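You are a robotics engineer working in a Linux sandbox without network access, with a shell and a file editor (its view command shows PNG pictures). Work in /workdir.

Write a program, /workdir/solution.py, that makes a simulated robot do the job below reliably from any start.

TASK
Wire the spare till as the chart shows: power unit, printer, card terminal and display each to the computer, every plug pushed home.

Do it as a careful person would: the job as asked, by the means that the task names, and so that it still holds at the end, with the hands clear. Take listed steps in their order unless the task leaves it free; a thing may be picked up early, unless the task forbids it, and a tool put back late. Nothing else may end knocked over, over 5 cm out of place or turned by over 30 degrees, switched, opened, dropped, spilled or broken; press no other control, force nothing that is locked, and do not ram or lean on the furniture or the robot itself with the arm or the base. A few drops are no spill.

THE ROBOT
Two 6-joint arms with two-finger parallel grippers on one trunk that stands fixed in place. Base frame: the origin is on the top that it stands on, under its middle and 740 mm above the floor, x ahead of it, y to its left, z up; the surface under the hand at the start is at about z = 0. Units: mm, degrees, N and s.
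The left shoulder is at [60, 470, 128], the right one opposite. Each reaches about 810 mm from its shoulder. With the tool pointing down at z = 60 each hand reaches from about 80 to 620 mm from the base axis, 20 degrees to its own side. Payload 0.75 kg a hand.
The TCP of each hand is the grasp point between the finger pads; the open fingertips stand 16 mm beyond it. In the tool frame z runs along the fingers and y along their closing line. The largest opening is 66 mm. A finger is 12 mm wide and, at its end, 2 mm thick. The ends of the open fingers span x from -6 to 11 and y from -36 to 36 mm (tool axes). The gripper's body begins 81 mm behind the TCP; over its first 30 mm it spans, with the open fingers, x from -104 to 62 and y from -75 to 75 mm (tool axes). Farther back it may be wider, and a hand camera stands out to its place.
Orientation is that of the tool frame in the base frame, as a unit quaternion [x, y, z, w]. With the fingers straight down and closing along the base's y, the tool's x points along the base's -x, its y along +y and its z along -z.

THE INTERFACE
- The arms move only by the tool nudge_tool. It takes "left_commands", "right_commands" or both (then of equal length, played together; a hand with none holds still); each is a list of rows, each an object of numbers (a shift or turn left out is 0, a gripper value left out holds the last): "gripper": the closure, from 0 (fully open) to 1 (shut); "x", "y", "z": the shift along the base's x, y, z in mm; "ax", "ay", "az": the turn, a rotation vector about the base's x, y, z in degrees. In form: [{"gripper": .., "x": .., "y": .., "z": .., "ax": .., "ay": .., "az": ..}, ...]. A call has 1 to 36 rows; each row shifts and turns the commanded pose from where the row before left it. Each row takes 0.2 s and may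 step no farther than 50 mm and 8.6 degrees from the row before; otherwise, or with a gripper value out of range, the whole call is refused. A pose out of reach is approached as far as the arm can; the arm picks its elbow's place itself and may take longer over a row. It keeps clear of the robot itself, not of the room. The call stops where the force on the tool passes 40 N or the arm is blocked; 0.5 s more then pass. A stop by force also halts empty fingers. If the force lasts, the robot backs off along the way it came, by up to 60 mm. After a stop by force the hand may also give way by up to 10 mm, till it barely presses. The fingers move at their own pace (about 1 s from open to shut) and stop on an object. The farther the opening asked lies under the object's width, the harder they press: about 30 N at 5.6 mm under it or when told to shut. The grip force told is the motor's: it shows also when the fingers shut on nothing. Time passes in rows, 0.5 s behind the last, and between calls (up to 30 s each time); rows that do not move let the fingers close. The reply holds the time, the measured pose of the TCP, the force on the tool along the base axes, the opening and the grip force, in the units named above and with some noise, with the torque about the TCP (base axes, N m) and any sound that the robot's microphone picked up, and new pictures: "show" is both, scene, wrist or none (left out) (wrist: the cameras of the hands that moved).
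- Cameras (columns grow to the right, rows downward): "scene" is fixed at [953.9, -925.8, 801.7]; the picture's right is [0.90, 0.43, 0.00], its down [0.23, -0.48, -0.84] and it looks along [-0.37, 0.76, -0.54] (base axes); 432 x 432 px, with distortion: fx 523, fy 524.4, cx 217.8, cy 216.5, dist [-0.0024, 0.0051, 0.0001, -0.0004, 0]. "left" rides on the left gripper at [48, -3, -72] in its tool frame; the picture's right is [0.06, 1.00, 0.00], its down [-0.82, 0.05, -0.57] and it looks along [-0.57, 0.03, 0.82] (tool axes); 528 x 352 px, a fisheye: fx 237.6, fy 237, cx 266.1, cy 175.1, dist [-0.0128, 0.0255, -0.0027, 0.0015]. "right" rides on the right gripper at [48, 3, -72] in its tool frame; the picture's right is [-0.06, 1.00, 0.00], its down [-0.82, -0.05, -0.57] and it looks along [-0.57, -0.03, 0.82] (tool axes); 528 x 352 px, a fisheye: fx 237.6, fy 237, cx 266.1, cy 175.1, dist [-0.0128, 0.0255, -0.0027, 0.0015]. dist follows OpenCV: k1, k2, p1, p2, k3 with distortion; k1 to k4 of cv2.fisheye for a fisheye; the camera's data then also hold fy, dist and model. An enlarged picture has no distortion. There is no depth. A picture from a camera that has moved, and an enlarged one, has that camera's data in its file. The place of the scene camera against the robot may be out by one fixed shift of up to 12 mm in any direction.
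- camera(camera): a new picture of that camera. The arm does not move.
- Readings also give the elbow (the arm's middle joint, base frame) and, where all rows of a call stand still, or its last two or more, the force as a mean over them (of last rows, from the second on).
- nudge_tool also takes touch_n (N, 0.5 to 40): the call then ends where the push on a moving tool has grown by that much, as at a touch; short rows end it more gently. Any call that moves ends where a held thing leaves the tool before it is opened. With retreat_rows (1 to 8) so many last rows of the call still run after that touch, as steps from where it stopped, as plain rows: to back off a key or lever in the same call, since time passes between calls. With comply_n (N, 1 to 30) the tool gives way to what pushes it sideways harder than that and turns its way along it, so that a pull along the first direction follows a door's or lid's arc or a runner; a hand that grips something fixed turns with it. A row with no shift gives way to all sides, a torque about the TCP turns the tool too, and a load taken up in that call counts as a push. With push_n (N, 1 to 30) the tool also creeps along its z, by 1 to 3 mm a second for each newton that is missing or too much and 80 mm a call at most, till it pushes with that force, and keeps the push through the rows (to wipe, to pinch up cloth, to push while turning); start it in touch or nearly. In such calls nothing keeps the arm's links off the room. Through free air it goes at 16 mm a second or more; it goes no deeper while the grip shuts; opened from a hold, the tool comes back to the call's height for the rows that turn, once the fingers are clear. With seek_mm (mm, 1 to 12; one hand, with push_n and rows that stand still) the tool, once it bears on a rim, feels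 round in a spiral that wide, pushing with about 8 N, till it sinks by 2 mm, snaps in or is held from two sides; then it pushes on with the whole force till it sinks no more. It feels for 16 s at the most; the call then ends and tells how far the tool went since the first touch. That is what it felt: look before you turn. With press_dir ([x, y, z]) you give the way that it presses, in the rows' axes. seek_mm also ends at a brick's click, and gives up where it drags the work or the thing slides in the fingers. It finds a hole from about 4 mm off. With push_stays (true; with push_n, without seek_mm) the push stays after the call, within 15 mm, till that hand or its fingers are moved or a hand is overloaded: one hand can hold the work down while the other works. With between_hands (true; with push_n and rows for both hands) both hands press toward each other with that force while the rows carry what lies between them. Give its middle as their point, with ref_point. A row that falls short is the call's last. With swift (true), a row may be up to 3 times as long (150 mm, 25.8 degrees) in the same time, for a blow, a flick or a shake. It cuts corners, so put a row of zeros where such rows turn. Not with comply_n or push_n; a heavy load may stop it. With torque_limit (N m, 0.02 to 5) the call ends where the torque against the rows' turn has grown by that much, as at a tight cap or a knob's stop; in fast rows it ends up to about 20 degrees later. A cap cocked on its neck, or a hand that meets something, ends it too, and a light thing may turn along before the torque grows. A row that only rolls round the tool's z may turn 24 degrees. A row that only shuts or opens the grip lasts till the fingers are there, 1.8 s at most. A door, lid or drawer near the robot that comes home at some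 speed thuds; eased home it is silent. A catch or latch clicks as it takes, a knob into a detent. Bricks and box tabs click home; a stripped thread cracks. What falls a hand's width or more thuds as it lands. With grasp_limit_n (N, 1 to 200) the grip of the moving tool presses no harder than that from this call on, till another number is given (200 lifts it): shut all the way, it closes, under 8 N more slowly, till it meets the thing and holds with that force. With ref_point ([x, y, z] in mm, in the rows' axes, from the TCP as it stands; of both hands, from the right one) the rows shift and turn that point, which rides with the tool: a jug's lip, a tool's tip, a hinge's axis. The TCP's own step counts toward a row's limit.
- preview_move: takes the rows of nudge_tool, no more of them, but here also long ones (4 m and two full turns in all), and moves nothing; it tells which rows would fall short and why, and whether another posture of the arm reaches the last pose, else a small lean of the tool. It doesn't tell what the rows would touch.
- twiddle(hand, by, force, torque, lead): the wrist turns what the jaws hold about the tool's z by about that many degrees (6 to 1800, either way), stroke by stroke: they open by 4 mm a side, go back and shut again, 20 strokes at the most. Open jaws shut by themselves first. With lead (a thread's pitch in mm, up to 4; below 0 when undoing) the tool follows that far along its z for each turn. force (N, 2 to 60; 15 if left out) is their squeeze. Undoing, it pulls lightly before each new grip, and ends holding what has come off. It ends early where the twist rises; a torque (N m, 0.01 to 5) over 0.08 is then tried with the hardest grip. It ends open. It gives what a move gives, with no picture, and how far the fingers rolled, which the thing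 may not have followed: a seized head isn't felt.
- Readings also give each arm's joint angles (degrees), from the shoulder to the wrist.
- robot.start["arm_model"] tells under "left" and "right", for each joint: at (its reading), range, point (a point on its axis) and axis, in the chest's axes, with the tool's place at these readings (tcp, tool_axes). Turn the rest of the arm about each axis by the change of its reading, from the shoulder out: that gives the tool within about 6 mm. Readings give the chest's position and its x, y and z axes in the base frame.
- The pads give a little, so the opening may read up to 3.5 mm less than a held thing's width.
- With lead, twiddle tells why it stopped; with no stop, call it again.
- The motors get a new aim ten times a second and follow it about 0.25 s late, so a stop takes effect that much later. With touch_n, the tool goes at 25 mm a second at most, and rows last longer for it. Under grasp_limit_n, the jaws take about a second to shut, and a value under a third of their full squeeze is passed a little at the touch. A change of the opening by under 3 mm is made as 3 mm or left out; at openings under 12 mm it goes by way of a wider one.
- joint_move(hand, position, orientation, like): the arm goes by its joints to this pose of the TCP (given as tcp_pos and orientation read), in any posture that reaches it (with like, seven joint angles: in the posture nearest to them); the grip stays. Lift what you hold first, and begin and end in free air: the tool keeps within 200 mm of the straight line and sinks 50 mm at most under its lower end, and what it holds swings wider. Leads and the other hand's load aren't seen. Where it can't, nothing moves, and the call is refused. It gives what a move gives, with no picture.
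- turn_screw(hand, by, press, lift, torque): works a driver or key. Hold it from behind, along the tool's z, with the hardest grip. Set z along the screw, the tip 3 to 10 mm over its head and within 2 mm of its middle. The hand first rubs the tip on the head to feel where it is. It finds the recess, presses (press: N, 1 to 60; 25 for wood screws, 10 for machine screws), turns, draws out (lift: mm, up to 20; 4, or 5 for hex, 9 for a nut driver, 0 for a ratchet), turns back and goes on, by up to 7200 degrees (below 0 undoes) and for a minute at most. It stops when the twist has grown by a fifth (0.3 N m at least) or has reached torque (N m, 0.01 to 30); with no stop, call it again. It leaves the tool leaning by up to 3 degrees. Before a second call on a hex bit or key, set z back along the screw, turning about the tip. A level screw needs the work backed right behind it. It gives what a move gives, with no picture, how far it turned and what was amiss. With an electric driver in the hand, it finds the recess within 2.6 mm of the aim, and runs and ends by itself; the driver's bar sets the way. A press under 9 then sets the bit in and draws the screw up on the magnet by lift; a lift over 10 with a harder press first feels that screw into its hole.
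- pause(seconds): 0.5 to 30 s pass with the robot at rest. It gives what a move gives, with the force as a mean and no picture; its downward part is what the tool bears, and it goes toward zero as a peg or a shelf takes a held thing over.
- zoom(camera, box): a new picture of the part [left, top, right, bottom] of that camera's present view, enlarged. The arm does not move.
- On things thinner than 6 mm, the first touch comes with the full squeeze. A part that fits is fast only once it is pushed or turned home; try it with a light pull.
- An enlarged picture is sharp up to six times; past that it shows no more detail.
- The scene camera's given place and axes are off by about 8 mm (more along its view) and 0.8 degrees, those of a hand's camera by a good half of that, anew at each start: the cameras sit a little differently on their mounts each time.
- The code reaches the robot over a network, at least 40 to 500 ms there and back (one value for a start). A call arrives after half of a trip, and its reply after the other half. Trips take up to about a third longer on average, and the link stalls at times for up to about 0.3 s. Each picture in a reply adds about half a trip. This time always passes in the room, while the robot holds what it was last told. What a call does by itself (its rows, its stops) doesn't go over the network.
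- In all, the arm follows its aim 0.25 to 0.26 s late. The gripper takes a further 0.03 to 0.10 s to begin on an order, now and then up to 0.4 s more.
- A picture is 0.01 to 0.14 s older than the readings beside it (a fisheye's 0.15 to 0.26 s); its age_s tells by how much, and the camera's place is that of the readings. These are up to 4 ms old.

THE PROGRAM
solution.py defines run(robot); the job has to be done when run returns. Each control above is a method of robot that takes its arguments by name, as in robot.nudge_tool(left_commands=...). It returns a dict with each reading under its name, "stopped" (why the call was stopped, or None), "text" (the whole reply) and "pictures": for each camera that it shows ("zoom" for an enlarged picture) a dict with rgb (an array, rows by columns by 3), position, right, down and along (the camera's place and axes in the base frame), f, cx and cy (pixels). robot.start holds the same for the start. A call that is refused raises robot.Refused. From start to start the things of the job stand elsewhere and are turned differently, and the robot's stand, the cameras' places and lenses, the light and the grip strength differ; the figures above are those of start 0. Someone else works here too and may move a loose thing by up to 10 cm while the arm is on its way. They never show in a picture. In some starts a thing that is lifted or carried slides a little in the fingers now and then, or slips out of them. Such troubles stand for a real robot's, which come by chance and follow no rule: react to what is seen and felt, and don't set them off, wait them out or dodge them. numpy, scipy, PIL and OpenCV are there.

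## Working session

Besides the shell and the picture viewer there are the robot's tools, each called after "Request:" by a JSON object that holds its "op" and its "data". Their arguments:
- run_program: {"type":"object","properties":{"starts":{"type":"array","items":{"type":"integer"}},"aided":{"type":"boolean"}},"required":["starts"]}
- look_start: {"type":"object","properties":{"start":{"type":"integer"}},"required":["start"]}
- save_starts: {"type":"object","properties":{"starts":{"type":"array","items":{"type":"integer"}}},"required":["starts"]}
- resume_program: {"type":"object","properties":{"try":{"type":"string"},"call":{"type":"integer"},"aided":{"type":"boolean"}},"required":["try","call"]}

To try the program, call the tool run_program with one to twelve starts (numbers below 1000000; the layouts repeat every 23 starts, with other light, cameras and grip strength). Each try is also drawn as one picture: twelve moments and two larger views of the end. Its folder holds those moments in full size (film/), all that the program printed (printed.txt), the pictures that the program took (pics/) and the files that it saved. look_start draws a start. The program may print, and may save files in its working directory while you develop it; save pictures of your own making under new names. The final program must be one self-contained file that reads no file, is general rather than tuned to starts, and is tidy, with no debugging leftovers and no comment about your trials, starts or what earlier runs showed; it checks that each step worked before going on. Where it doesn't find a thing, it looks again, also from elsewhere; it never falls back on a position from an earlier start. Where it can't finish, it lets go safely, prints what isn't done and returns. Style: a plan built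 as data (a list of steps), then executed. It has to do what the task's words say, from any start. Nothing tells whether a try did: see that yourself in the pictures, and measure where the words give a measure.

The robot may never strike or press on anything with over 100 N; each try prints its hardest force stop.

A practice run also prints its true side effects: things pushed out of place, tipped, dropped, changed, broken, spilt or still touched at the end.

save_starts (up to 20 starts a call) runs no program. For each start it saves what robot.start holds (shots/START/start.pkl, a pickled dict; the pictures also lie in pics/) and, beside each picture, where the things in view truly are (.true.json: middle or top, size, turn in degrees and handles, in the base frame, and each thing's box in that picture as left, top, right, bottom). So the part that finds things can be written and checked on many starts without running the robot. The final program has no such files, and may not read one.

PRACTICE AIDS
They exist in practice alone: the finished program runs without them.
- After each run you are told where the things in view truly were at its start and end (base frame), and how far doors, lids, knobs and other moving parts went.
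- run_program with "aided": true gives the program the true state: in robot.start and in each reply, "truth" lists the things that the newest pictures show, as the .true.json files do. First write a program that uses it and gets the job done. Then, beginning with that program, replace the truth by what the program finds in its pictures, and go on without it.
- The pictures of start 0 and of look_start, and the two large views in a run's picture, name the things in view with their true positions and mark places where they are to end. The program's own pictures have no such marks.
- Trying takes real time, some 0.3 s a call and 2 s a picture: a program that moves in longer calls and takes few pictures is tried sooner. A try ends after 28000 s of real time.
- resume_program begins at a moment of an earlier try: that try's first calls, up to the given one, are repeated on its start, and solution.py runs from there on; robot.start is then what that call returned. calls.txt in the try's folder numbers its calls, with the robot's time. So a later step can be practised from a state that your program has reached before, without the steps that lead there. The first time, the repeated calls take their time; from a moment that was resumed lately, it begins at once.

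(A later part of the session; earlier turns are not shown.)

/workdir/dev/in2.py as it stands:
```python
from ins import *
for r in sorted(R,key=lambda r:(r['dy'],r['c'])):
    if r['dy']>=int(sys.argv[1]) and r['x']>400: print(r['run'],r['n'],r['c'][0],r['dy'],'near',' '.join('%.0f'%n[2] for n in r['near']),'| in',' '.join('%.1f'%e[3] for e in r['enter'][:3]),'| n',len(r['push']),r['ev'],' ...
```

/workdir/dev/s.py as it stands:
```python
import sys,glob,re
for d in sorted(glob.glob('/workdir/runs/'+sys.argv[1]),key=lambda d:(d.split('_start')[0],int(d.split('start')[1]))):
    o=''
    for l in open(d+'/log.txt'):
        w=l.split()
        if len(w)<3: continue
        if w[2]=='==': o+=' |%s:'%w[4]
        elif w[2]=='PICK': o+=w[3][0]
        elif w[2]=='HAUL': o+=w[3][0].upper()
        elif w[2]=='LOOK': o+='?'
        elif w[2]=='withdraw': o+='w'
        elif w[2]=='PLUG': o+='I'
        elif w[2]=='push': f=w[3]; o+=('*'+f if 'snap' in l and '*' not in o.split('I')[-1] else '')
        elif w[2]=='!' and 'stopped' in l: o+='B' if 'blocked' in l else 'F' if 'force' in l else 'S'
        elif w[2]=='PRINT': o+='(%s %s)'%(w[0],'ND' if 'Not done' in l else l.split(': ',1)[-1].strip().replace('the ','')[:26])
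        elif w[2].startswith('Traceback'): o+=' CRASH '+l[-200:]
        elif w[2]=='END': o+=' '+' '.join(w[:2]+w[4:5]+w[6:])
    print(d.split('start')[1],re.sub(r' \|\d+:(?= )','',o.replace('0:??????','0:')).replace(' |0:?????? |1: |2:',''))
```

Request:
{"op": "run_program", "data": {"starts": [205,214,215,217,218,219,220,221,222,223,224,225], "aided": true}}

```text
start 205: the program ran to its end; ended at 1872 s after 1465 calls; force stops 8, the hardest at 40 N; side effects: none; picture: runs/049_start205/film.png
truly, at the start (base frame, mm): red lead middle [554.0, 326.0, 3.0]; red plug middle [522.0, 198.0, 6.0], turned 156.0 degrees; red plug middle [478.0, 218.0, 6.0], turned 156.0 degrees; blue lead middle [652.0, 174.0, 2.0]; blue plug middle [631.0, 43.0, 6.0], turned 160.0 degrees; blue plug middle [586.0, 60.0, 6.0], turned 160.0 degrees; yellow lead middle [469.0, -161.0, 3.0]; yellow plug middle [503.0, -31.0, 6.0], turned -5.0 degrees; yellow plug middle [456.0, -27.0, 6.0], turned -5.0 degrees; green lead middle [618.0, -192.0, 3.0]; green plug middle [642.0, -62.0, 6.0], turned 0.0 degrees; green plug middle [594.0, -62.0, 6.0], turned 0.0 degrees; wiring chart middle [213.0, 13.0, 210.0], turned 94.0 degrees
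truly, at the end (base frame, mm): red lead middle [557.0, -143.0, 16.0]; red plug middle [440.0, -260.0, 36.0], turned 91.0 degrees; red plug middle [440.0, -28.0, 36.0], turned 90.0 degrees; blue lead middle [564.0, -59.0, 17.0]; blue plug middle [440.0, -145.0, 36.0], turned 90.0 degrees; blue plug middle [441.0, 24.0, 36.0], turned 89.0 degrees; yellow lead middle [565.0, 154.0, 16.0]; yellow plug middle [439.0, 230.0, 36.0], turned 90.0 degrees; yellow plug middle [439.0, 76.0, 36.0], turned 90.0 degrees; green lead middle [559.0, 240.0, 17.0]; green plug middle [441.0, 350.0, 36.0], turned 89.0 degrees; green plug middle [441.0, 128.0, 36.0], turned 90.0 degrees

start 214: the program ran to its end; ended at 1886 s after 1137 calls; force stops 3, the hardest at 40 N; side effects: none; picture: runs/049_start214/film.png
truly, at the start (base frame, mm): red lead middle [518.0, 170.0, 3.0]; red plug middle [517.0, 38.0, 6.0], turned 169.0 degrees; red plug middle [470.0, 47.0, 6.0], turned 169.0 degrees; blue lead middle [640.0, 242.0, 3.0]; blue plug middle [625.0, 111.0, 6.0], turned 163.0 degrees; blue plug middle [579.0, 125.0, 6.0], turned 163.0 degrees; yellow lead middle [488.0, -302.0, 3.0]; yellow plug middle [531.0, -175.0, 6.0], turned -8.0 degrees; yellow plug middle [483.0, -168.0, 6.0], turned -8.0 degrees; green lead middle [572.0, -192.0, 3.0]; green plug middle [620.0, -71.0, 6.0], turned -16.0 degrees; green plug middle [574.0, -58.0, 6.0], turned -16.0 degrees; wiring chart middle [174.0, -137.0, 210.0], turned 97.0 degrees
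truly, at the end (base frame, mm): red lead middle [557.0, -245.0, 16.0]; red plug middle [440.0, -360.0, 36.0], turned 90.0 degrees; red plug middle [441.0, -128.0, 35.0], turned 90.0 degrees; blue lead middle [564.0, -162.0, 15.0]; blue plug middle [441.0, -245.0, 36.0], turned 91.0 degrees; blue plug middle [441.0, -77.0, 35.0], turned 88.0 degrees; yellow lead middle [565.0, 52.0, 17.0]; yellow plug middle [439.0, 130.0, 36.0], turned 89.0 degrees; yellow plug middle [439.0, -24.0, 36.0], turned 90.0 degrees; green lead middle [559.0, 144.0, 19.0]; green plug middle [441.0, 250.0, 36.0], turned 90.0 degrees; green plug middle [441.0, 28.0, 37.0], turned 91.0 degrees

start 215: the program ran to its end; ended at 1565 s after 1032 calls; force stops 3, the hardest at 43 N; side effects: none; picture: runs/049_start215/film.png
truly, at the start (base frame, mm): red lead middle [572.0, 209.0, 3.0]; red plug middle [518.0, 92.0, 6.0], turned 151.0 degrees; red plug middle [479.0, 113.0, 6.0], turned 144.0 degrees; blue lead middle [639.0, 193.0, 4.0]; blue plug middle [629.0, 61.0, 6.0], turned 167.0 degrees; blue plug middle [582.0, 74.0, 6.0], turned 164.0 degrees; yellow lead middle [553.0, -314.0, 3.0]; yellow plug middle [541.0, -181.0, 6.0], turned 16.0 degrees; yellow plug middle [495.0, -194.0, 6.0], turned 16.0 degrees; green lead middle [519.0, -186.0, 4.0]; green plug middle [583.0, -71.0, 6.0], turned -16.0 degrees; green plug middle [537.0, -58.0, 6.0], turned -16.0 degrees; wiring chart middle [135.0, -19.0, 210.0], turned 88.0 degrees
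truly, at the end (base frame, mm): red lead middle [557.0, -245.0, 17.0]; red plug middle [440.0, -360.0, 36.0], turned 90.0 degrees; red plug middle [440.0, -128.0, 36.0], turned 90.0 degrees; blue lead middle [564.0, -160.0, 16.0]; blue plug middle [441.0, -245.0, 35.0], turned 91.0 degrees; blue plug middle [441.0, -77.0, 36.0], turned 89.0 degrees; yellow lead middle [565.0, 53.0, 16.0]; yellow plug middle [439.0, 130.0, 36.0], turned 89.0 degrees; yellow plug middle [439.0, -24.0, 36.0], turned 90.0 degrees; green lead middle [560.0, 138.0, 18.0]; green plug middle [441.0, 250.0, 36.0], turned 89.0 degrees; green plug middle [442.0, 28.0, 36.0], turned 90.0 degrees

start 217: the program ran to its end; ended at 1659 s after 1242 calls; force stops 9, the hardest at 45 N; side effects: none; picture: runs/049_start217/film.png
truly, at the start (base frame, mm): red lead middle [509.0, 74.0, 3.0]; red plug middle [547.0, -52.0, 6.0], turned -174.0 degrees; red plug middle [499.0, -58.0, 6.0], turned -174.0 degrees; blue lead middle [589.0, 242.0, 3.0]; blue plug middle [630.0, 116.0, 6.0], turned -173.0 degrees; blue plug middle [582.0, 110.0, 6.0], turned -173.0 degrees; yellow lead middle [497.0, -326.0, 3.0]; yellow plug middle [487.0, -193.0, 6.0], turned 15.0 degrees; yellow plug middle [440.0, -205.0, 6.0], turned 15.0 degrees; green lead middle [651.0, -328.0, 2.0]; green plug middle [623.0, -199.0, 6.0], turned 23.0 degrees; green plug middle [578.0, -218.0, 6.0], turned 23.0 degrees; wiring chart middle [168.0, -125.0, 210.0], turned 88.0 degrees
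truly, at the end (base frame, mm): red lead middle [557.0, -244.0, 17.0]; red plug middle [440.0, -360.0, 35.0], turned 90.0 degrees; red plug middle [440.0, -128.0, 36.0], turned 90.0 degrees; blue lead middle [562.0, -165.0, 12.0]; blue plug middle [441.0, -245.0, 36.0], turned 91.0 degrees; blue plug middle [441.0, -78.0, 35.0], turned 86.0 degrees; yellow lead middle [565.0, 59.0, 16.0]; yellow plug middle [439.0, 130.0, 36.0], turned 89.0 degrees; yellow plug middle [440.0, -24.0, 36.0], turned 89.0 degrees; green lead middle [559.0, 139.0, 17.0]; green plug middle [441.0, 249.0, 36.0], turned 89.0 degrees; green plug middle [441.0, 28.0, 35.0], turned 90.0 degrees

start 218: the program ran to its end; ended at 1479 s after 906 calls; force stops 0; side effects: none; picture: runs/049_start218/film.png
truly, at the start (base frame, mm): red lead middle [522.0, 113.0, 3.0]; red plug middle [536.0, -18.0, 6.0], turned 176.0 degrees; red plug middle [488.0, -14.0, 6.0], turned 176.0 degrees; blue lead middle [638.0, 184.0, 3.0]; blue plug middle [634.0, 52.0, 6.0], turned 168.0 degrees; blue plug middle [587.0, 62.0, 6.0], turned 168.0 degrees; yellow lead middle [477.0, -321.0, 3.0]; yellow plug middle [535.0, -201.0, 6.0], turned -16.0 degrees; yellow plug middle [489.0, -188.0, 6.0], turned -16.0 degrees; green lead middle [620.0, -283.0, 3.0]; green plug middle [641.0, -152.0, 6.0], turned 2.0 degrees; green plug middle [593.0, -154.0, 6.0], turned 2.0 degrees; wiring chart middle [149.0, 76.0, 210.0], turned 95.0 degrees
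truly, at the end (base frame, mm): red lead middle [557.0, -245.0, 17.0]; red plug middle [440.0, -360.0, 36.0], turned 90.0 degrees; red plug middle [441.0, -128.0, 35.0], turned 90.0 degrees; blue lead middle [564.0, -160.0, 16.0]; blue plug middle [441.0, -245.0, 36.0], turned 91.0 degrees; blue plug middle [441.0, -76.0, 36.0], turned 90.0 degrees; yellow lead middle [565.0, 52.0, 17.0]; yellow plug middle [439.0, 130.0, 36.0], turned 90.0 degrees; yellow plug middle [439.0, -24.0, 36.0], turned 90.0 degrees; green lead middle [559.0, 140.0, 19.0]; green plug middle [441.0, 250.0, 36.0], turned 90.0 degrees; green plug middle [442.0, 28.0, 36.0], turned 91.0 degrees

start 219: the program ran to its end; ended at 1447 s after 901 calls; force stops 1, the hardest at 40 N; side effects: none; picture: runs/049_start219/film.png
truly, at the start (base frame, mm): red lead middle [476.0, 182.0, 3.0]; red plug middle [532.0, 62.0, 6.0], turned -165.0 degrees; red plug middle [486.0, 50.0, 6.0], turned -165.0 degrees; blue lead middle [605.0, 179.0, 3.0]; blue plug middle [627.0, 49.0, 6.0], turned 179.0 degrees; blue plug middle [579.0, 49.0, 6.0], turned 179.0 degrees; yellow lead middle [481.0, -319.0, 3.0]; yellow plug middle [541.0, -199.0, 6.0], turned -16.0 degrees; yellow plug middle [494.0, -186.0, 6.0], turned -16.0 degrees; green lead middle [575.0, -162.0, 3.0]; green plug middle [543.0, -38.0, 6.0], turned 17.0 degrees; green plug middle [497.0, -53.0, 6.0], turned 17.0 degrees; wiring chart middle [154.0, 30.0, 210.0], turned 82.0 degrees
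truly, at the end (base frame, mm): red lead middle [557.0, -245.0, 17.0]; red plug middle [441.0, -360.0, 36.0], turned 91.0 degrees; red plug middle [440.0, -128.0, 35.0], turned 90.0 degrees; blue lead middle [563.0, -160.0, 14.0]; blue plug middle [441.0, -245.0, 36.0], turned 90.0 degrees; blue plug middle [441.0, -76.0, 36.0], turned 90.0 degrees; yellow lead middle [565.0, 59.0, 16.0]; yellow plug middle [439.0, 130.0, 36.0], turned 89.0 degrees; yellow plug middle [439.0, -24.0, 36.0], turned 90.0 degrees; green lead middle [558.0, 146.0, 18.0]; green plug middle [441.0, 250.0, 36.0], turned 90.0 degrees; green plug middle [441.0, 28.0, 36.0], turned 91.0 degrees

start 220: the program ran to its end; ended at 1534 s after 923 calls; force stops 0; side effects: none; picture: runs/049_start220/film.png
truly, at the start (base frame, mm): red lead middle [464.0, 74.0, 3.0]; red plug middle [526.0, -32.0, 6.0], turned -146.0 degrees; red plug middle [487.0, -59.0, 6.0], turned -146.0 degrees; blue lead middle [636.0, 173.0, 3.0]; blue plug middle [595.0, 48.0, 6.0], turned 152.0 degrees; blue plug middle [553.0, 71.0, 6.0], turned 152.0 degrees; yellow lead middle [522.0, -279.0, 3.0]; yellow plug middle [516.0, -146.0, 6.0], turned 13.0 degrees; yellow plug middle [468.0, -155.0, 6.0], turned 14.0 degrees; green lead middle [584.0, -371.0, 4.0]; green plug middle [621.0, -235.0, 6.0], turned -7.0 degrees; green plug middle [573.0, -250.0, 6.0], turned -12.0 degrees; wiring chart middle [150.0, -180.0, 210.0], turned 96.0 degrees
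truly, at the end (base frame, mm): red lead middle [556.0, -252.0, 17.0]; red plug middle [440.0, -360.0, 35.0], turned 90.0 degrees; red plug middle [440.0, -128.0, 36.0], turned 90.0 degrees; blue lead middle [563.0, -161.0, 13.0]; blue plug middle [441.0, -245.0, 36.0], turned 90.0 degrees; blue plug middle [441.0, -76.0, 36.0], turned 90.0 degrees; yellow lead middle [565.0, 58.0, 16.0]; yellow plug middle [439.0, 130.0, 36.0], turned 90.0 degrees; yellow plug middle [439.0, -24.0, 36.0], turned 90.0 degrees; green lead middle [559.0, 138.0, 18.0]; green plug middle [441.0, 250.0, 36.0], turned 90.0 degrees; green plug middle [441.0, 28.0, 36.0], turned 91.0 degrees

start 221: the program ran to its end; ended at 1691 s after 871 calls; force stops 0; side effects: none; picture: runs/049_start221/film.png
truly, at the start (base frame, mm): red lead middle [464.0, 234.0, 3.0]; red plug middle [513.0, 122.0, 6.0], turned -153.0 degrees; red plug middle [470.0, 100.0, 6.0], turned -153.0 degrees; blue lead middle [553.0, 286.0, 3.0]; blue plug middle [606.0, 165.0, 6.0], turned -167.0 degrees; blue plug middle [559.0, 154.0, 6.0], turned -167.0 degrees; yellow lead middle [468.0, -149.0, 3.0]; yellow plug middle [533.0, -41.0, 6.0], turned -35.0 degrees; yellow plug middle [494.0, -14.0, 6.0], turned -35.0 degrees; green lead middle [593.0, -246.0, 3.0]; green plug middle [607.0, -114.0, 6.0], turned 5.0 degrees; green plug middle [559.0, -118.0, 6.0], turned 5.0 degrees; wiring chart middle [148.0, -89.0, 210.0], turned 87.0 degrees
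truly, at the end (base frame, mm): red lead middle [557.0, -203.0, 15.0]; red plug middle [441.0, -310.0, 36.0], turned 91.0 degrees; red plug middle [441.0, -78.0, 35.0], turned 89.0 degrees; blue lead middle [564.0, -112.0, 17.0]; blue plug middle [441.0, -195.0, 35.0], turned 91.0 degrees; blue plug middle [441.0, -26.0, 37.0], turned 90.0 degrees; yellow lead middle [564.0, 115.0, 16.0]; yellow plug middle [439.0, 180.0, 36.0], turned 89.0 degrees; yellow plug middle [439.0, 26.0, 36.0], turned 90.0 degrees; green lead middle [559.0, 190.0, 18.0]; green plug middle [441.0, 300.0, 36.0], turned 90.0 degrees; green plug middle [441.0, 78.0, 36.0], turned 91.0 degrees

start 222: the program ran to its end; ended at 1673 s after 1267 calls; force stops 1, the hardest at 40 N; side effects: none; picture: runs/049_start222/film.png
truly, at the start (base frame, mm): red lead middle [488.0, 125.0, 3.0]; red plug middle [523.0, -2.0, 6.0], turned -175.0 degrees; red plug middle [476.0, -6.0, 6.0], turned -175.0 degrees; blue lead middle [617.0, 143.0, 3.0]; blue plug middle [636.0, 13.0, 6.0], turned 178.0 degrees; blue plug middle [588.0, 15.0, 6.0], turned 178.0 degrees; yellow lead middle [455.0, -346.0, 3.0]; yellow plug middle [503.0, -233.0, 6.0], turned -30.0 degrees; yellow plug middle [461.0, -209.0, 6.0], turned -30.0 degrees; green lead middle [553.0, -212.0, 3.0]; green plug middle [519.0, -85.0, 6.0], turned 23.0 degrees; green plug middle [475.0, -104.0, 6.0], turned 23.0 degrees; wiring chart middle [168.0, -184.0, 210.0], turned 89.0 degrees
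truly, at the end (base frame, mm): red lead middle [557.0, -295.0, 17.0]; red plug middle [440.0, -410.0, 36.0], turned 90.0 degrees; red plug middle [441.0, -178.0, 35.0], turned 90.0 degrees; blue lead middle [564.0, -212.0, 16.0]; blue plug middle [441.0, -295.0, 36.0], turned 90.0 degrees; blue plug middle [441.0, -126.0, 36.0], turned 90.0 degrees; yellow lead middle [563.0, 13.0, 15.0]; yellow plug middle [439.0, 80.0, 36.0], turned 89.0 degrees; yellow plug middle [439.0, -74.0, 36.0], turned 89.0 degrees; green lead middle [559.0, 90.0, 18.0]; green plug middle [441.0, 199.0, 36.0], turned 88.0 degrees; green plug middle [441.0, -22.0, 36.0], turned 90.0 degrees

start 223: the program ran to its end; ended at 1308 s after 891 calls; force stops 0; side effects: none; picture: runs/049_start223/film.png
truly, at the start (base frame, mm): red lead middle [466.0, 160.0, 3.0]; red plug middle [474.0, 25.0, 6.0], turned 157.0 degrees; red plug middle [430.0, 44.0, 6.0], turned 157.0 degrees; blue lead middle [536.0, 302.0, 3.0]; blue plug middle [547.0, 171.0, 6.0], turned 174.0 degrees; blue plug middle [499.0, 176.0, 6.0], turned 174.0 degrees; yellow lead middle [436.0, -219.0, 3.0]; yellow plug middle [459.0, -87.0, 6.0], turned 0.0 degrees; yellow plug middle [411.0, -88.0, 6.0], turned 0.0 degrees; green lead middle [538.0, -179.0, 3.0]; green plug middle [562.0, -49.0, 6.0], turned 0.0 degrees; green plug middle [514.0, -49.0, 6.0], turned 0.0 degrees; wiring chart middle [139.0, 6.0, 210.0], turned 92.0 degrees
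truly, at the end (base frame, mm): red lead middle [505.0, -183.0, 15.0]; red plug middle [391.0, -310.0, 35.0], turned 90.0 degrees; red plug middle [391.0, -78.0, 35.0], turned 90.0 degrees; blue lead middle [514.0, -109.0, 17.0]; blue plug middle [391.0, -195.0, 36.0], turned 90.0 degrees; blue plug middle [391.0, -26.0, 36.0], turned 90.0 degrees; yellow lead middle [514.0, 98.0, 13.0]; yellow plug middle [390.0, 180.0, 35.0], turned 89.0 degrees; yellow plug middle [389.0, 26.0, 36.0], turned 90.0 degrees; green lead middle [509.0, 190.0, 17.0]; green plug middle [391.0, 300.0, 36.0], turned 90.0 degrees; green plug middle [391.0, 78.0, 36.0], turned 90.0 degrees

start 224: the program ran to its end; ended at 1444 s after 928 calls; force stops 0; side effects: none; picture: runs/049_start224/film.png
truly, at the start (base frame, mm): red lead middle [474.0, 147.0, 3.0]; red plug middle [533.0, 29.0, 6.0], turned -164.0 degrees; red plug middle [487.0, 16.0, 6.0], turned -164.0 degrees; blue lead middle [671.0, 183.0, -1.0]; blue plug middle [629.0, 58.0, 6.0], turned 151.0 degrees; blue plug middle [587.0, 81.0, 6.0], turned 151.0 degrees; yellow lead middle [519.0, -315.0, 4.0]; yellow plug middle [526.0, -181.0, 6.0], turned 3.0 degrees; yellow plug middle [477.0, -188.0, 6.0], turned 10.0 degrees; green lead middle [532.0, -260.0, 3.0]; green plug middle [622.0, -165.0, 6.0], turned -34.0 degrees; green plug middle [583.0, -137.0, 6.0], turned -33.0 degrees; wiring chart middle [184.0, 61.0, 210.0], turned 75.0 degrees
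truly, at the end (base frame, mm): red lead middle [557.0, -245.0, 18.0]; red plug middle [440.0, -360.0, 36.0], turned 90.0 degrees; red plug middle [440.0, -128.0, 36.0], turned 90.0 degrees; blue lead middle [564.0, -161.0, 14.0]; blue plug middle [441.0, -245.0, 36.0], turned 91.0 degrees; blue plug middle [441.0, -77.0, 35.0], turned 89.0 degrees; yellow lead middle [566.0, 57.0, 16.0]; yellow plug middle [439.0, 130.0, 36.0], turned 89.0 degrees; yellow plug middle [440.0, -24.0, 36.0], turned 90.0 degrees; green lead middle [559.0, 139.0, 18.0]; green plug middle [441.0, 250.0, 36.0], turned 90.0 degrees; green plug middle [441.0, 28.0, 36.0], turned 90.0 degrees

start 225: the program ran to its end; ended at 1471 s after 990 calls; force stops 5, the hardest at 40 N; side effects: none; picture: runs/049_start225/film.png
truly, at the start (base frame, mm): red lead middle [502.0, 93.0, 3.0]; red plug middle [552.0, -36.0, 6.0], turned -169.0 degrees; red plug middle [501.0, -33.0, 6.0], turned -165.0 degrees; blue lead middle [514.0, 161.0, 4.0]; blue plug middle [596.0, 58.0, 6.0], turned -150.0 degrees; blue plug middle [554.0, 34.0, 6.0], turned -151.0 degrees; yellow lead middle [458.0, -282.0, 3.0]; yellow plug middle [501.0, -161.0, 6.0], turned -20.0 degrees; yellow plug middle [456.0, -145.0, 6.0], turned -20.0 degrees; green lead middle [614.0, -260.0, 3.0]; green plug middle [640.0, -130.0, 6.0], turned -1.0 degrees; green plug middle [592.0, -129.0, 6.0], turned -1.0 degrees; wiring chart middle [146.0, -140.0, 210.0], turned 94.0 degrees
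truly, at the end (base frame, mm): red lead middle [557.0, -245.0, 17.0]; red plug middle [441.0, -360.0, 35.0], turned 90.0 degrees; red plug middle [441.0, -128.0, 36.0], turned 90.0 degrees; blue lead middle [564.0, -161.0, 15.0]; blue plug middle [441.0, -245.0, 36.0], turned 90.0 degrees; blue plug middle [441.0, -76.0, 36.0], turned 90.0 degrees; yellow lead middle [564.0, 67.0, 16.0]; yellow plug middle [439.0, 129.0, 36.0], turned 88.0 degrees; yellow plug middle [440.0, -24.0, 36.0], turned 91.0 degrees; green lead middle [560.0, 140.0, 17.0]; green plug middle [441.0, 250.0, 36.0], turned 89.0 degrees; green plug middle [442.0, 28.0, 36.0], turned 90.0 degrees
```

```bash
cd /workdir/dev; python s.py '049*'; python in2.py 400 '049*'
```

```text
205  |4:RL |5:RL |6:LLR |7:LR |8:rI*20.00rI*20 |9:R |10:rlIFwwlIFwFwwwwwlIwwwwFwFwlIFwFwF*20.50rI*12.00 |11:L |12:lI*16lI*16.00 |13:L |14:lI*16.00lI*12.00 1465 t1869 2817 178 filled 8
214  |4:RL |5:RL |6:LR |7:rI*16.00rIw*20 |8:LR |9:rI*12.00rI*20.00 |10:L |11:lI*16.00lrIFwwFw*16.00 |12:L |13:lI*16.00lIwFwwwlI*20 1137 t1880 2638 164 filled 8
215  |4:RL |5:RL |6:LR |7:rI*16rIFw*16.00 |8:LR |9:rI*16.00rI*12.00 |10:?LF |11:lI*16.00lrI*16 |12:L |13:lI*20.00lIFwwwlI*20 1032 t1561 2262 156 filled 8
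217  |4:RRL |5:RL |6:LR |7:rI*16.00rI*16.00 |8:LR |9:rI*20.00rI*16.00 |10:?L |11:lI*12.00lrIrIFwFwFFFwFwwF*20.50 |12:?L |13:lI*22.50lIFwwwwFB*14.00 1242 t1655 2512 164 filled 8
218  |4:RL |5:RL |6:LR |7:rI*16rI*16.00 |8:LR |9:rI*16.00rI*16.00 |10:L |11:lI*8.00rrrI*20 |12:L |13:lI*16.00lI*16 906 t1472 2028 155 filled 8
219  |4:RL |5:RL |6:LR |7:rI*20rI*16.00 |8:LR |9:rI*12.00rI*22.50 |10:?L |11:lI*16.00lrI*20 |12:L |13:lI*16.00lIFw*20 901 t1443 2044 155 filled 8
220  |1:(74 chart does not stand where) |4:RL |5:RL |6:LLR |7:rI*16.00rI*16 |8:LR |9:rI*20.00rI*16.00 |10:???L |11:lI*12.00lrI*16 |12:?L |13:lI*16lI*12.00 923 t1528 2143 165 filled 8
221  |4:RL |5:RL |6:LR |7:LR |8:rI*16.00rI*20 |9:?R |10:rI*16.00rI*16 |11:L |12:lI*16lI*16.00 |13:L |14:lI*12.00lI*16.00 871 t1681 2207 152 filled 8
222  |4:RL |5:RL |6:LR |7:rI*16.00rI*22.50 |8:LR |9:rI*16.00rI*20.00 |10:L |11:lrI*20llI*20 |12:L |13:llI*20.00rIwwwwwwrIwFwwwwwrIw*16 1267 t1671 2554 178 filled 8
223  |4:RL |5:RL |6:LR |7:LR |8:rI*20.00rI*16.00 |9:R |10:rI*16rI*12.00 |11:???L |12:lI*16lI*20.00 |13:?L |14:lI*16.00lI*16.00 891 t1306 1923 168 filled 8
224  |4:RL |5:RL |6:LLR |7:rI*9rI*12.00 |8:LR |9:rI*16.00rI*20.00 |10:L |11:lI*16.00lrI*20 |12:L |13:lI*16.00lI*20 928 t1438 2063 159 filled 8
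225  |4:RL |5:RL |6:LR |7:rI*12.00rI*16 |8:LR |9:rI*20.00rI*12.00 |10:?L |11:lI*20.00lrIFwFw*20.00 |12:?L |13:lI*16.00lIFwFwF*18.00 990 t1467 2153 155 filled 8
049_214 949 g 442 near 0 -1 -0 3 4 -6 -1 0 -0 0 | in -0.1 -0.1 -0.2 | n 2 wFwww z -0 -0
049_214 1075 g 442 near 0 -0 | in 0.9 0.9 0.9 | n 3 * z 1 1 1
049_215 860 g 442 near 1 0 0 | in -0.3 -0.3 -0.3 | n 2 Fwww z -0 -0
049_215 966 g 442 near 3 1 0 | in -0.7 -0.8 -1.0 | n 3 * z -1 -1 0
049_217 1068 g 442 near 0 0 0 6 4 -3 -10 4 -5 -2 | in -0.6 -0.7 -0.7 | n 11 FwwwwFB* z -0 0 0 0 0 0 1
049_218 840 g 442 near -1 0 | in 1.0 0.9 0.8 | n 2 * z 1 1
049_219 805 g 442 near -0 0 0 1 1 1 1 3 2 3 | in 2.1 2.0 1.9 | n 5 Fw* z 2 2 -1 -0 -0
049_220 803 g 442 near -0 -0 | in -0.3 -0.1 -0.1 | n 2 * z 0 0
049_224 854 g 442 near -0 -1 5 0 0 -4 -0 3 1 2 | in -1.5 -0.7 -0.4 | n 3 * z -0 1 1
049_225 858 g 442 near 0 1 1 3 0 -1 -1 -0 0 0 | in -0.5 -0.6 -0.6 | n 12 FwFwF* z -0 -0 -0 2 1 2 2
049_205 461 r 442 near -8 -3 2 4 -1 -1 0 1 -1 2 | in -0.6 -0.3 | n 3 * z -0 -0 -0
049_221 549 b 444 near -1 0 | in 0.5 0.5 0.3 | n 2 * z 0 0
049_221 626 y 444 near -0 -0 | in -0.1 | n 2 * z -1 -0
049_205 586 b 446 near 0 0 | in 0.3 0.8 -0.0 | n 1 Fww z 1
049_205 668 b 446 near -0 1 0 -1 -2 0 | in 1.4 1.4 1.6 | n 4 FwFwwwww z 1 1 1 1
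049_205 839 b 446 near 1 -0 | in 0.5 0.5 0.6 | n 3 wwwwFwFw z 0 0 1
049_205 1009 b 446 near -0 -0 | in -0.2 -0.1 0.4 | n 12 FwFwF* z 0 1 1 0 0 2 2
049_214 737 y 446 near -4 1 -0 | in 0.4 -0.6 1.4 | n 11 FwwFw* z -1 -1 -1 1 1 1 1
049_215 719 y 446 near -3 -2 -0 6 -2 -2 -1 1 6 -4 | in -1.7 | n 2 * z -2 -1
049_217 771 y 446 near 1 0 | in -0.6 -0.7 1.3 | n 38 FwFwFFFwFwwF* z -0 0 0 1 1 0 0
049_218 707 y 446 near -5 -1 0 | in -0.2 0.1 | n 3 * z 1 1 1
049_219 676 y 446 near -1 0 -0 | in 0.1 0.2 | n 3 * z 0 0 0
049_220 718 y 446 near -0 1 0 0 -1 1 0 | in -0.5 -0.4 | n 2 * z -0 -0
049_224 720 y 446 near -3 -0 1 1 0 0 | in 0.2 0.0 | n 3 * z -0 -0 0
049_225 677 y 446 near -8 -4 -0 7 -3 -2 1 0 0 0 | in -0.5 -0.5 0.2 | n 10 FwFw* z -0 -0 -0 -1 -0 -0 -0
049_222 866 g 448 near -0 1 0 | in 0.1 0.2 0.3 | n 0 wwwwww z 
049_222 1026 g 448 near -0 1 0 | in -0.4 -0.4 -0.4 | n 1 wFwwwww z 1
049_222 1182 g 448 near -0 -0 | in 0.3 0.4 0.4 | n 2 w* z 1 1
```

```bash
cd /workdir/dev; cp -r src src_v7 2>/dev/null; wc -l src/*; sed -n 1,175p src/f_job.py
```

```text
   243 src/a_base.py
   402 src/b_vision.py
   261 src/c_rig.py
   218 src/d_bench.py
   382 src/e_grips.py
   721 src/f_job.py
  2227 total
# -------------------------------------------------------------------------------------------- skills

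CHART_ASIDE = flat(122, 0, 0, 0)  # between the shoulders, where it leaves both arms the most room
CARRY_Z = 82.0  # a held plug passes over those that are plugged in
FIRM_PUSH = 30.0  # N
GRIP_TOLERANCE = (1, 1.5, 1, 3, 2, 3)
LOOSE_HOLD, KNOWN_HOLD = (5, 1, 4, 1, 8, 1), (3, .5, 2, .5, 6, .5)  # how far a plug may sit off in the fingers


class Insertion:
    """Guides a held plug into its socket."""

    def __init__(self, bench, arm, socket, hold):
        self.rig, self.bench, self.arm, self.socket, self.colour = bench.rig, bench, arm, socket, socket.colour
        self.hold, self.pose = hold, bench.socket_pose(socket)
        self.tilt = best_entry(bench, arm, socket, hold)[1]
        self.drag, self.pushes, self.pitches = arm.force, 0, cycle((0, -2, 2, -4))
        self.stretched = arm.reach_room(self.tool(3)) < 35

    @property
    def feasible(self):
        return best_entry(self.bench, self.arm, self.socket, self.hold)[0] < 4

    @property
    def tip(self):
        return inverse(self.hold) @ tip_of(self.colour)

    @property
    def place(self):
        """Where the tip is, in the socket's frame."""
        return (inverse(self.pose) @ self.arm.pose @ self.tip)[:3, 3]

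    def tool(self, depth, y=0.0, z=0.0, pitch=0.0):
        """The tool's pose for a place of the tip, pitched further where the elbow would be too straight to steer."""
        tools = self.pose @ shift(depth, y, z) @ turn(Y, pitch + np.arange(0, 15, 0.25)) @ self.tilt @ inverse(self.tip)
        return tools[np.minimum(self.arm.reach_room(tools), max(7.7 + 0.62 * depth, 1.5)).argmax()]

    def see_socket(self, search, spread):
        arm = self.arm
        view = self.rig.hand_view(arm, arm.box_round(apply(self.pose, [0, 0, 10]), 26 + search))
        view.hidden |= view.cover([apply(arm.pose @ inverse(self.hold), corners) for corners in
                                   (CORNERS * BODY[self.colour], plug_solids(self.colour)[2][0])], 5)
        pose, share = fit_socket(view, self.colour, self.pose, search, np.repeat([spread, spread / 30], 3))
        if share > 0.45:
            self.pose = pose
            self.bench.note(arm, view, apply(pose, [0, 0, LABEL_UP]), self.socket)
        return share > 0.45

    def sight(self):
        """Comes nearer in steps, looking at the plug and the socket. Tells whether the socket was made out."""
        seen, holds = 0, [self.hold]
        for depth in (-23, -16, -10):
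            self.rig.glide(self.arm, self.tool(depth), 5)
            holds.append(see_hold(self.rig, self.arm, self.colour, holds[0], KNOWN_HOLD))
            self.hold = medoid(holds)
            if not self.feasible:
                return False
            seen += self.see_socket(*((12, 8), (4, 3), (3, 2))[seen])
        return seen > 1

    def line_up(self, offset):
        for depth in (-6, -3, -1, -9, -6, -3, -1, -9, -5, -2):
            self.rig.glide(self.arm, self.tool(depth, *offset), 5)
            DBG("near", self.place)
            if self.place[0] > -4.5 and np.abs(self.place[1:] - offset).max() < 0.6:
                return

    def enter(self, offset):
        """Feels for the opening with a light push. Tells whether the tip went in."""
        self.line_up(offset)
        self.drag = self.arm.force
        for force in (0, 3, 6, 9):
            goal = self.tool(3 + self.stretched * force / 2.5, *offset)
            stopped = self.rig.press(self.arm, goal, self.tip, force * self.pose[:3, X], 2 if force else 5)
            DBG("enter", force, self.place)
            if stopped or self.place[0] > 3:
                break
        return self.place[0] > 2.2

    def may_push(self, level, drift):
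        depth, _, z = self.place
        return not self.rig.heard("snap") and 1 < depth < TIP[self.colour][0] + 7 and abs(z - level) < drift

    def push_steadily(self):
        """Pushes in long strokes that only ever bend the elbow, since a stretched arm rears when its joints turn back."""
        _, y, level = self.place
        for beyond, force in ((-2, 9), (0.5, 16), (2, 20), (3.5, 24)):
            goal = self.tool(TIP[self.colour][0] + beyond, y, np.clip(level, -0.8, 0.5))
            if not self.may_push(level, 4) or self.rig.press(self.arm, goal, self.tip, force * self.pose[:3, X], 5):
                return
            DBG("push", force, untwist(inverse(self.pose) @ self.arm.pose @ self.tip), (self.drag - self.arm.force) @ self.pose[:3, :3], self.rig.sounds, "steady")

    def push_rocking(self, pitch):
        """Pushes ever harder, keeping the plug level and at last rocking it."""
        arm, inward, level, rocking = self.arm, self.pose[:3, X], self.place[2], cycle((-2.5, 0, 2.5, 0))
        force, trim = 8.0, np.zeros(3)
        for _ in range(16):
            if not self.may_push(level, 8):
                return
            depth, y, z = self.place
            dip = np.clip(2 * (z - level), -5, 5)
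            goal = self.tool(depth + 1.5, y, z, pitch - dip + (next(rocking) if force > 18 else 0))
            stopped = self.rig.press(arm, goal, self.tip, force * inward + trim)
            DBG("push", force, untwist(inverse(self.pose) @ arm.pose @ self.tip), (self.drag - arm.force) @ self.pose[:3, :3], self.rig.sounds)
            trim = np.clip(trim + 0.5 * np.clip(force * inward - (self.drag - arm.force), -6, 6), -8, 8)
            if stopped:
                force, trim = 14.0, np.zeros(3)
            elif self.place[0] < depth + 1.2:
                force = min(force + (4 if force < 18 else 2.5), FIRM_PUSH)

    def push_home(self):
        """Pushes in another way each time. Tells whether the plug snapped home."""
        self.pushes += 1
        if self.stretched and self.pushes % 3:
            self.push_steadily()
        else:
            self.push_rocking(next(self.pitches))
        self.rig.press(self.arm, self.arm.pose, self.tip, np.zeros(3))
        return self.rig.heard("snap")

    def withdraw(self):
        """Draws out a plug that has not snapped. Tells whether it came out under a light pull."""
        for force in (0, 4, 8, 12):
            if self.place[0] > 1:
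                self.rig.press(self.arm, self.tool(self.place[0] - 5), self.tip, -force * self.pose[:3, X], 4)
        return self.place[0] < 3

    def run(self):
        """Tells whether the plug is home. If it is not, it is still held, outside the socket if it came out."""
        self.rig.sounds, outside = "", self.place[0] < 1
        for offset in ((0, 0), (0, 0), (0, 1), (0, -1), (1, 0), (-1, 0)):
            if outside and not (self.feasible and self.sight()):
                continue
            if (not outside or self.enter(offset)) and self.push_home():
                return True
            outside = self.withdraw()
            if outside:
                self.rig.glide(self.arm, self.tool(-20), 4)
                self.rig.fix_aim(self.arm)
                self.hold = see_hold(self.rig, self.arm, self.colour, self.hold, LOOSE_HOLD)
        return False


def see_hold(rig, arm, colour, hold, spread):
    """Measures how a plug sits in the fingers. Gives the tool's pose in the plug's frame."""
    view = rig.hand_view(arm, arm.box_round(apply(arm.pose @ inverse(hold), [2, 0, 0]), 30))
    fits = []
    for along, pitch in ((0, 0), (-6, 0), (6, 0), (0, -15), (0, 15), (0, -35), (0, 35)):
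        fits.append(refine_plug(view, colour, arm.pose @ inverse(hold) @ shift(along) @ turn(Y, pitch), spread))
        if fits[-1][1] > 0.7:
            break
    plug, share, _ = max(fits, key=lambda fit: fit[1])
    if share < 0.4 or arm.gap < 8:
        raise Trouble("the plug is not in the fingers")
    return inverse(plug) @ arm.pose


class Fitter:
    """Does the steps of the plan."""

    def __init__(self, robot):
        self.rig = Rig(robot)
        self.bench = Bench(self.rig)
        self.chart_home, self.snags = None, dict.fromkeys(COLOURS, 0)
        self.doubtful = set()  # sockets in which a plug may have been left without a snap
        self.setbacks, self.dice = 0, np.random.default_rng(0)

    def chance(self, count):
        """Noise for the planners' costs, so that what has failed is tried in another way."""
        return 0.2 * min(self.setbacks, 4) * self.dice.random(count)

    def attempt(self, purpose, skill, arguments, tries):
        """Does a step, and again if it fails. Tells whether it worked."""
        self.setbacks = 0
        for _ in range(tries):
```

```bash
cd /workdir/dev; python s.py '049*'; python in2.py 400 '049*'
```

```text
205  |4:RL |5:RL |6:LLR |7:LR |8:rI*20.00rI*20 |9:R |10:rlIFwwlIFwFwwwwwlIwwwwFwFwlIFwFwF*20.50rI*12.00 |11:L |12:lI*16lI*16.00 |13:L |14:lI*16.00lI*12.00 1465 t1869 2817 178 filled 8
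214  |4:RL |5:RL |6:LR |7:rI*16.00rIw*20 |8:LR |9:rI*12.00rI*20.00 |10:L |11:lI*16.00lrIFwwFw*16.00 |12:L |13:lI*16.00lIwFwwwlI*20 1137 t1880 2638 164 filled 8
215  |4:RL |5:RL |6:LR |7:rI*16rIFw*16.00 |8:LR |9:rI*16.00rI*12.00 |10:?LF |11:lI*16.00lrI*16 |12:L |13:lI*20.00lIFwwwlI*20 1032 t1561 2262 156 filled 8
217  |4:RRL |5:RL |6:LR |7:rI*16.00rI*16.00 |8:LR |9:rI*20.00rI*16.00 |10:?L |11:lI*12.00lrIrIFwFwFFFwFwwF*20.50 |12:?L |13:lI*22.50lIFwwwwFB*14.00 1242 t1655 2512 164 filled 8
218  |4:RL |5:RL |6:LR |7:rI*16rI*16.00 |8:LR |9:rI*16.00rI*16.00 |10:L |11:lI*8.00rrrI*20 |12:L |13:lI*16.00lI*16 906 t1472 2028 155 filled 8
219  |4:RL |5:RL |6:LR |7:rI*20rI*16.00 |8:LR |9:rI*12.00rI*22.50 |10:?L |11:lI*16.00lrI*20 |12:L |13:lI*16.00lIFw*20 901 t1443 2044 155 filled 8
220  |1:(74 chart does not stand where) |4:RL |5:RL |6:LLR |7:rI*16.00rI*16 |8:LR |9:rI*20.00rI*16.00 |10:???L |11:lI*12.00lrI*16 |12:?L |13:lI*16lI*12.00 923 t1528 2143 165 filled 8
221  |4:RL |5:RL |6:LR |7:LR |8:rI*16.00rI*20 |9:?R |10:rI*16.00rI*16 |11:L |12:lI*16lI*16.00 |13:L |14:lI*12.00lI*16.00 871 t1681 2207 152 filled 8
222  |4:RL |5:RL |6:LR |7:rI*16.00rI*22.50 |8:LR |9:rI*16.00rI*20.00 |10:L |11:lrI*20llI*20 |12:L |13:llI*20.00rIwwwwwwrIwFwwwwwrIw*16 1267 t1671 2554 178 filled 8
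223  |4:RL |5:RL |6:LR |7:LR |8:rI*20.00rI*16.00 |9:R |10:rI*16rI*12.00 |11:???L |12:lI*16lI*20.00 |13:?L |14:lI*16.00lI*16.00 891 t1306 1923 168 filled 8
224  |4:RL |5:RL |6:LLR |7:rI*9rI*12.00 |8:LR |9:rI*16.00rI*20.00 |10:L |11:lI*16.00lrI*20 |12:L |13:lI*16.00lI*20 928 t1438 2063 159 filled 8
225  |4:RL |5:RL |6:LR |7:rI*12.00rI*16 |8:LR |9:rI*20.00rI*12.00 |10:?L |11:lI*20.00lrIFwFw*20.00 |12:?L |13:lI*16.00lIFwFwF*18.00 990 t1467 2153 155 filled 8
049_214 949 g 442 near 0 -1 -0 3 4 -6 -1 0 -0 0 | in -0.1 -0.1 -0.2 | n 2 wFwww z -0 -0
049_214 1075 g 442 near 0 -0 | in 0.9 0.9 0.9 | n 3 * z 1 1 1
049_215 860 g 442 near 1 0 0 | in -0.3 -0.3 -0.3 | n 2 Fwww z -0 -0
049_215 966 g 442 near 3 1 0 | in -0.7 -0.8 -1.0 | n 3 * z -1 -1 0
049_217 1068 g 442 near 0 0 0 6 4 -3 -10 4 -5 -2 | in -0.6 -0.7 -0.7 | n 11 FwwwwFB* z -0 0 0 0 0 0 1
049_218 840 g 442 near -1 0 | in 1.0 0.9 0.8 | n 2 * z 1 1
049_219 805 g 442 near -0 0 0 1 1 1 1 3 2 3 | in 2.1 2.0 1.9 | n 5 Fw* z 2 2 -1 -0 -0
049_220 803 g 442 near -0 -0 | in -0.3 -0.1 -0.1 | n 2 * z 0 0
049_224 854 g 442 near -0 -1 5 0 0 -4 -0 3 1 2 | in -1.5 -0.7 -0.4 | n 3 * z -0 1 1
049_225 858 g 442 near 0 1 1 3 0 -1 -1 -0 0 0 | in -0.5 -0.6 -0.6 | n 12 FwFwF* z -0 -0 -0 2 1 2 2
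049_205 461 r 442 near -8 -3 2 4 -1 -1 0 1 -1 2 | in -0.6 -0.3 | n 3 * z -0 -0 -0
049_221 549 b 444 near -1 0 | in 0.5 0.5 0.3 | n 2 * z 0 0
049_221 626 y 444 near -0 -0 | in -0.1 | n 2 * z -1 -0
049_205 586 b 446 near 0 0 | in 0.3 0.8 -0.0 | n 1 Fww z 1
049_205 668 b 446 near -0 1 0 -1 -2 0 | in 1.4 1.4 1.6 | n 4 FwFwwwww z 1 1 1 1
049_205 839 b 446 near 1 -0 | in 0.5 0.5 0.6 | n 3 wwwwFwFw z 0 0 1
049_205 1009 b 446 near -0 -0 | in -0.2 -0.1 0.4 | n 12 FwFwF* z 0 1 1 0 0 2 2
049_214 737 y 446 near -4 1 -0 | in 0.4 -0.6 1.4 | n 11 FwwFw* z -1 -1 -1 1 1 1 1
049_215 719 y 446 near -3 -2 -0 6 -2 -2 -1 1 6 -4 | in -1.7 | n 2 * z -2 -1
049_217 771 y 446 near 1 0 | in -0.6 -0.7 1.3 | n 38 FwFwFFFwFwwF* z -0 0 0 1 1 0 0
049_218 707 y 446 near -5 -1 0 | in -0.2 0.1 | n 3 * z 1 1 1
049_219 676 y 446 near -1 0 -0 | in 0.1 0.2 | n 3 * z 0 0 0
049_220 718 y 446 near -0 1 0 0 -1 1 0 | in -0.5 -0.4 | n 2 * z -0 -0
049_224 720 y 446 near -3 -0 1 1 0 0 | in 0.2 0.0 | n 3 * z -0 -0 0
049_225 677 y 446 near -8 -4 -0 7 -3 -2 1 0 0 0 | in -0.5 -0.5 0.2 | n 10 FwFw* z -0 -0 -0 -1 -0 -0 -0
049_222 866 g 448 near -0 1 0 | in 0.1 0.2 0.3 | n 0 wwwwww z 
049_222 1026 g 448 near -0 1 0 | in -0.4 -0.4 -0.4 | n 1 wFwwwww z 1
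049_222 1182 g 448 near -0 -0 | in 0.3 0.4 0.4 | n 2 w* z 1 1
```

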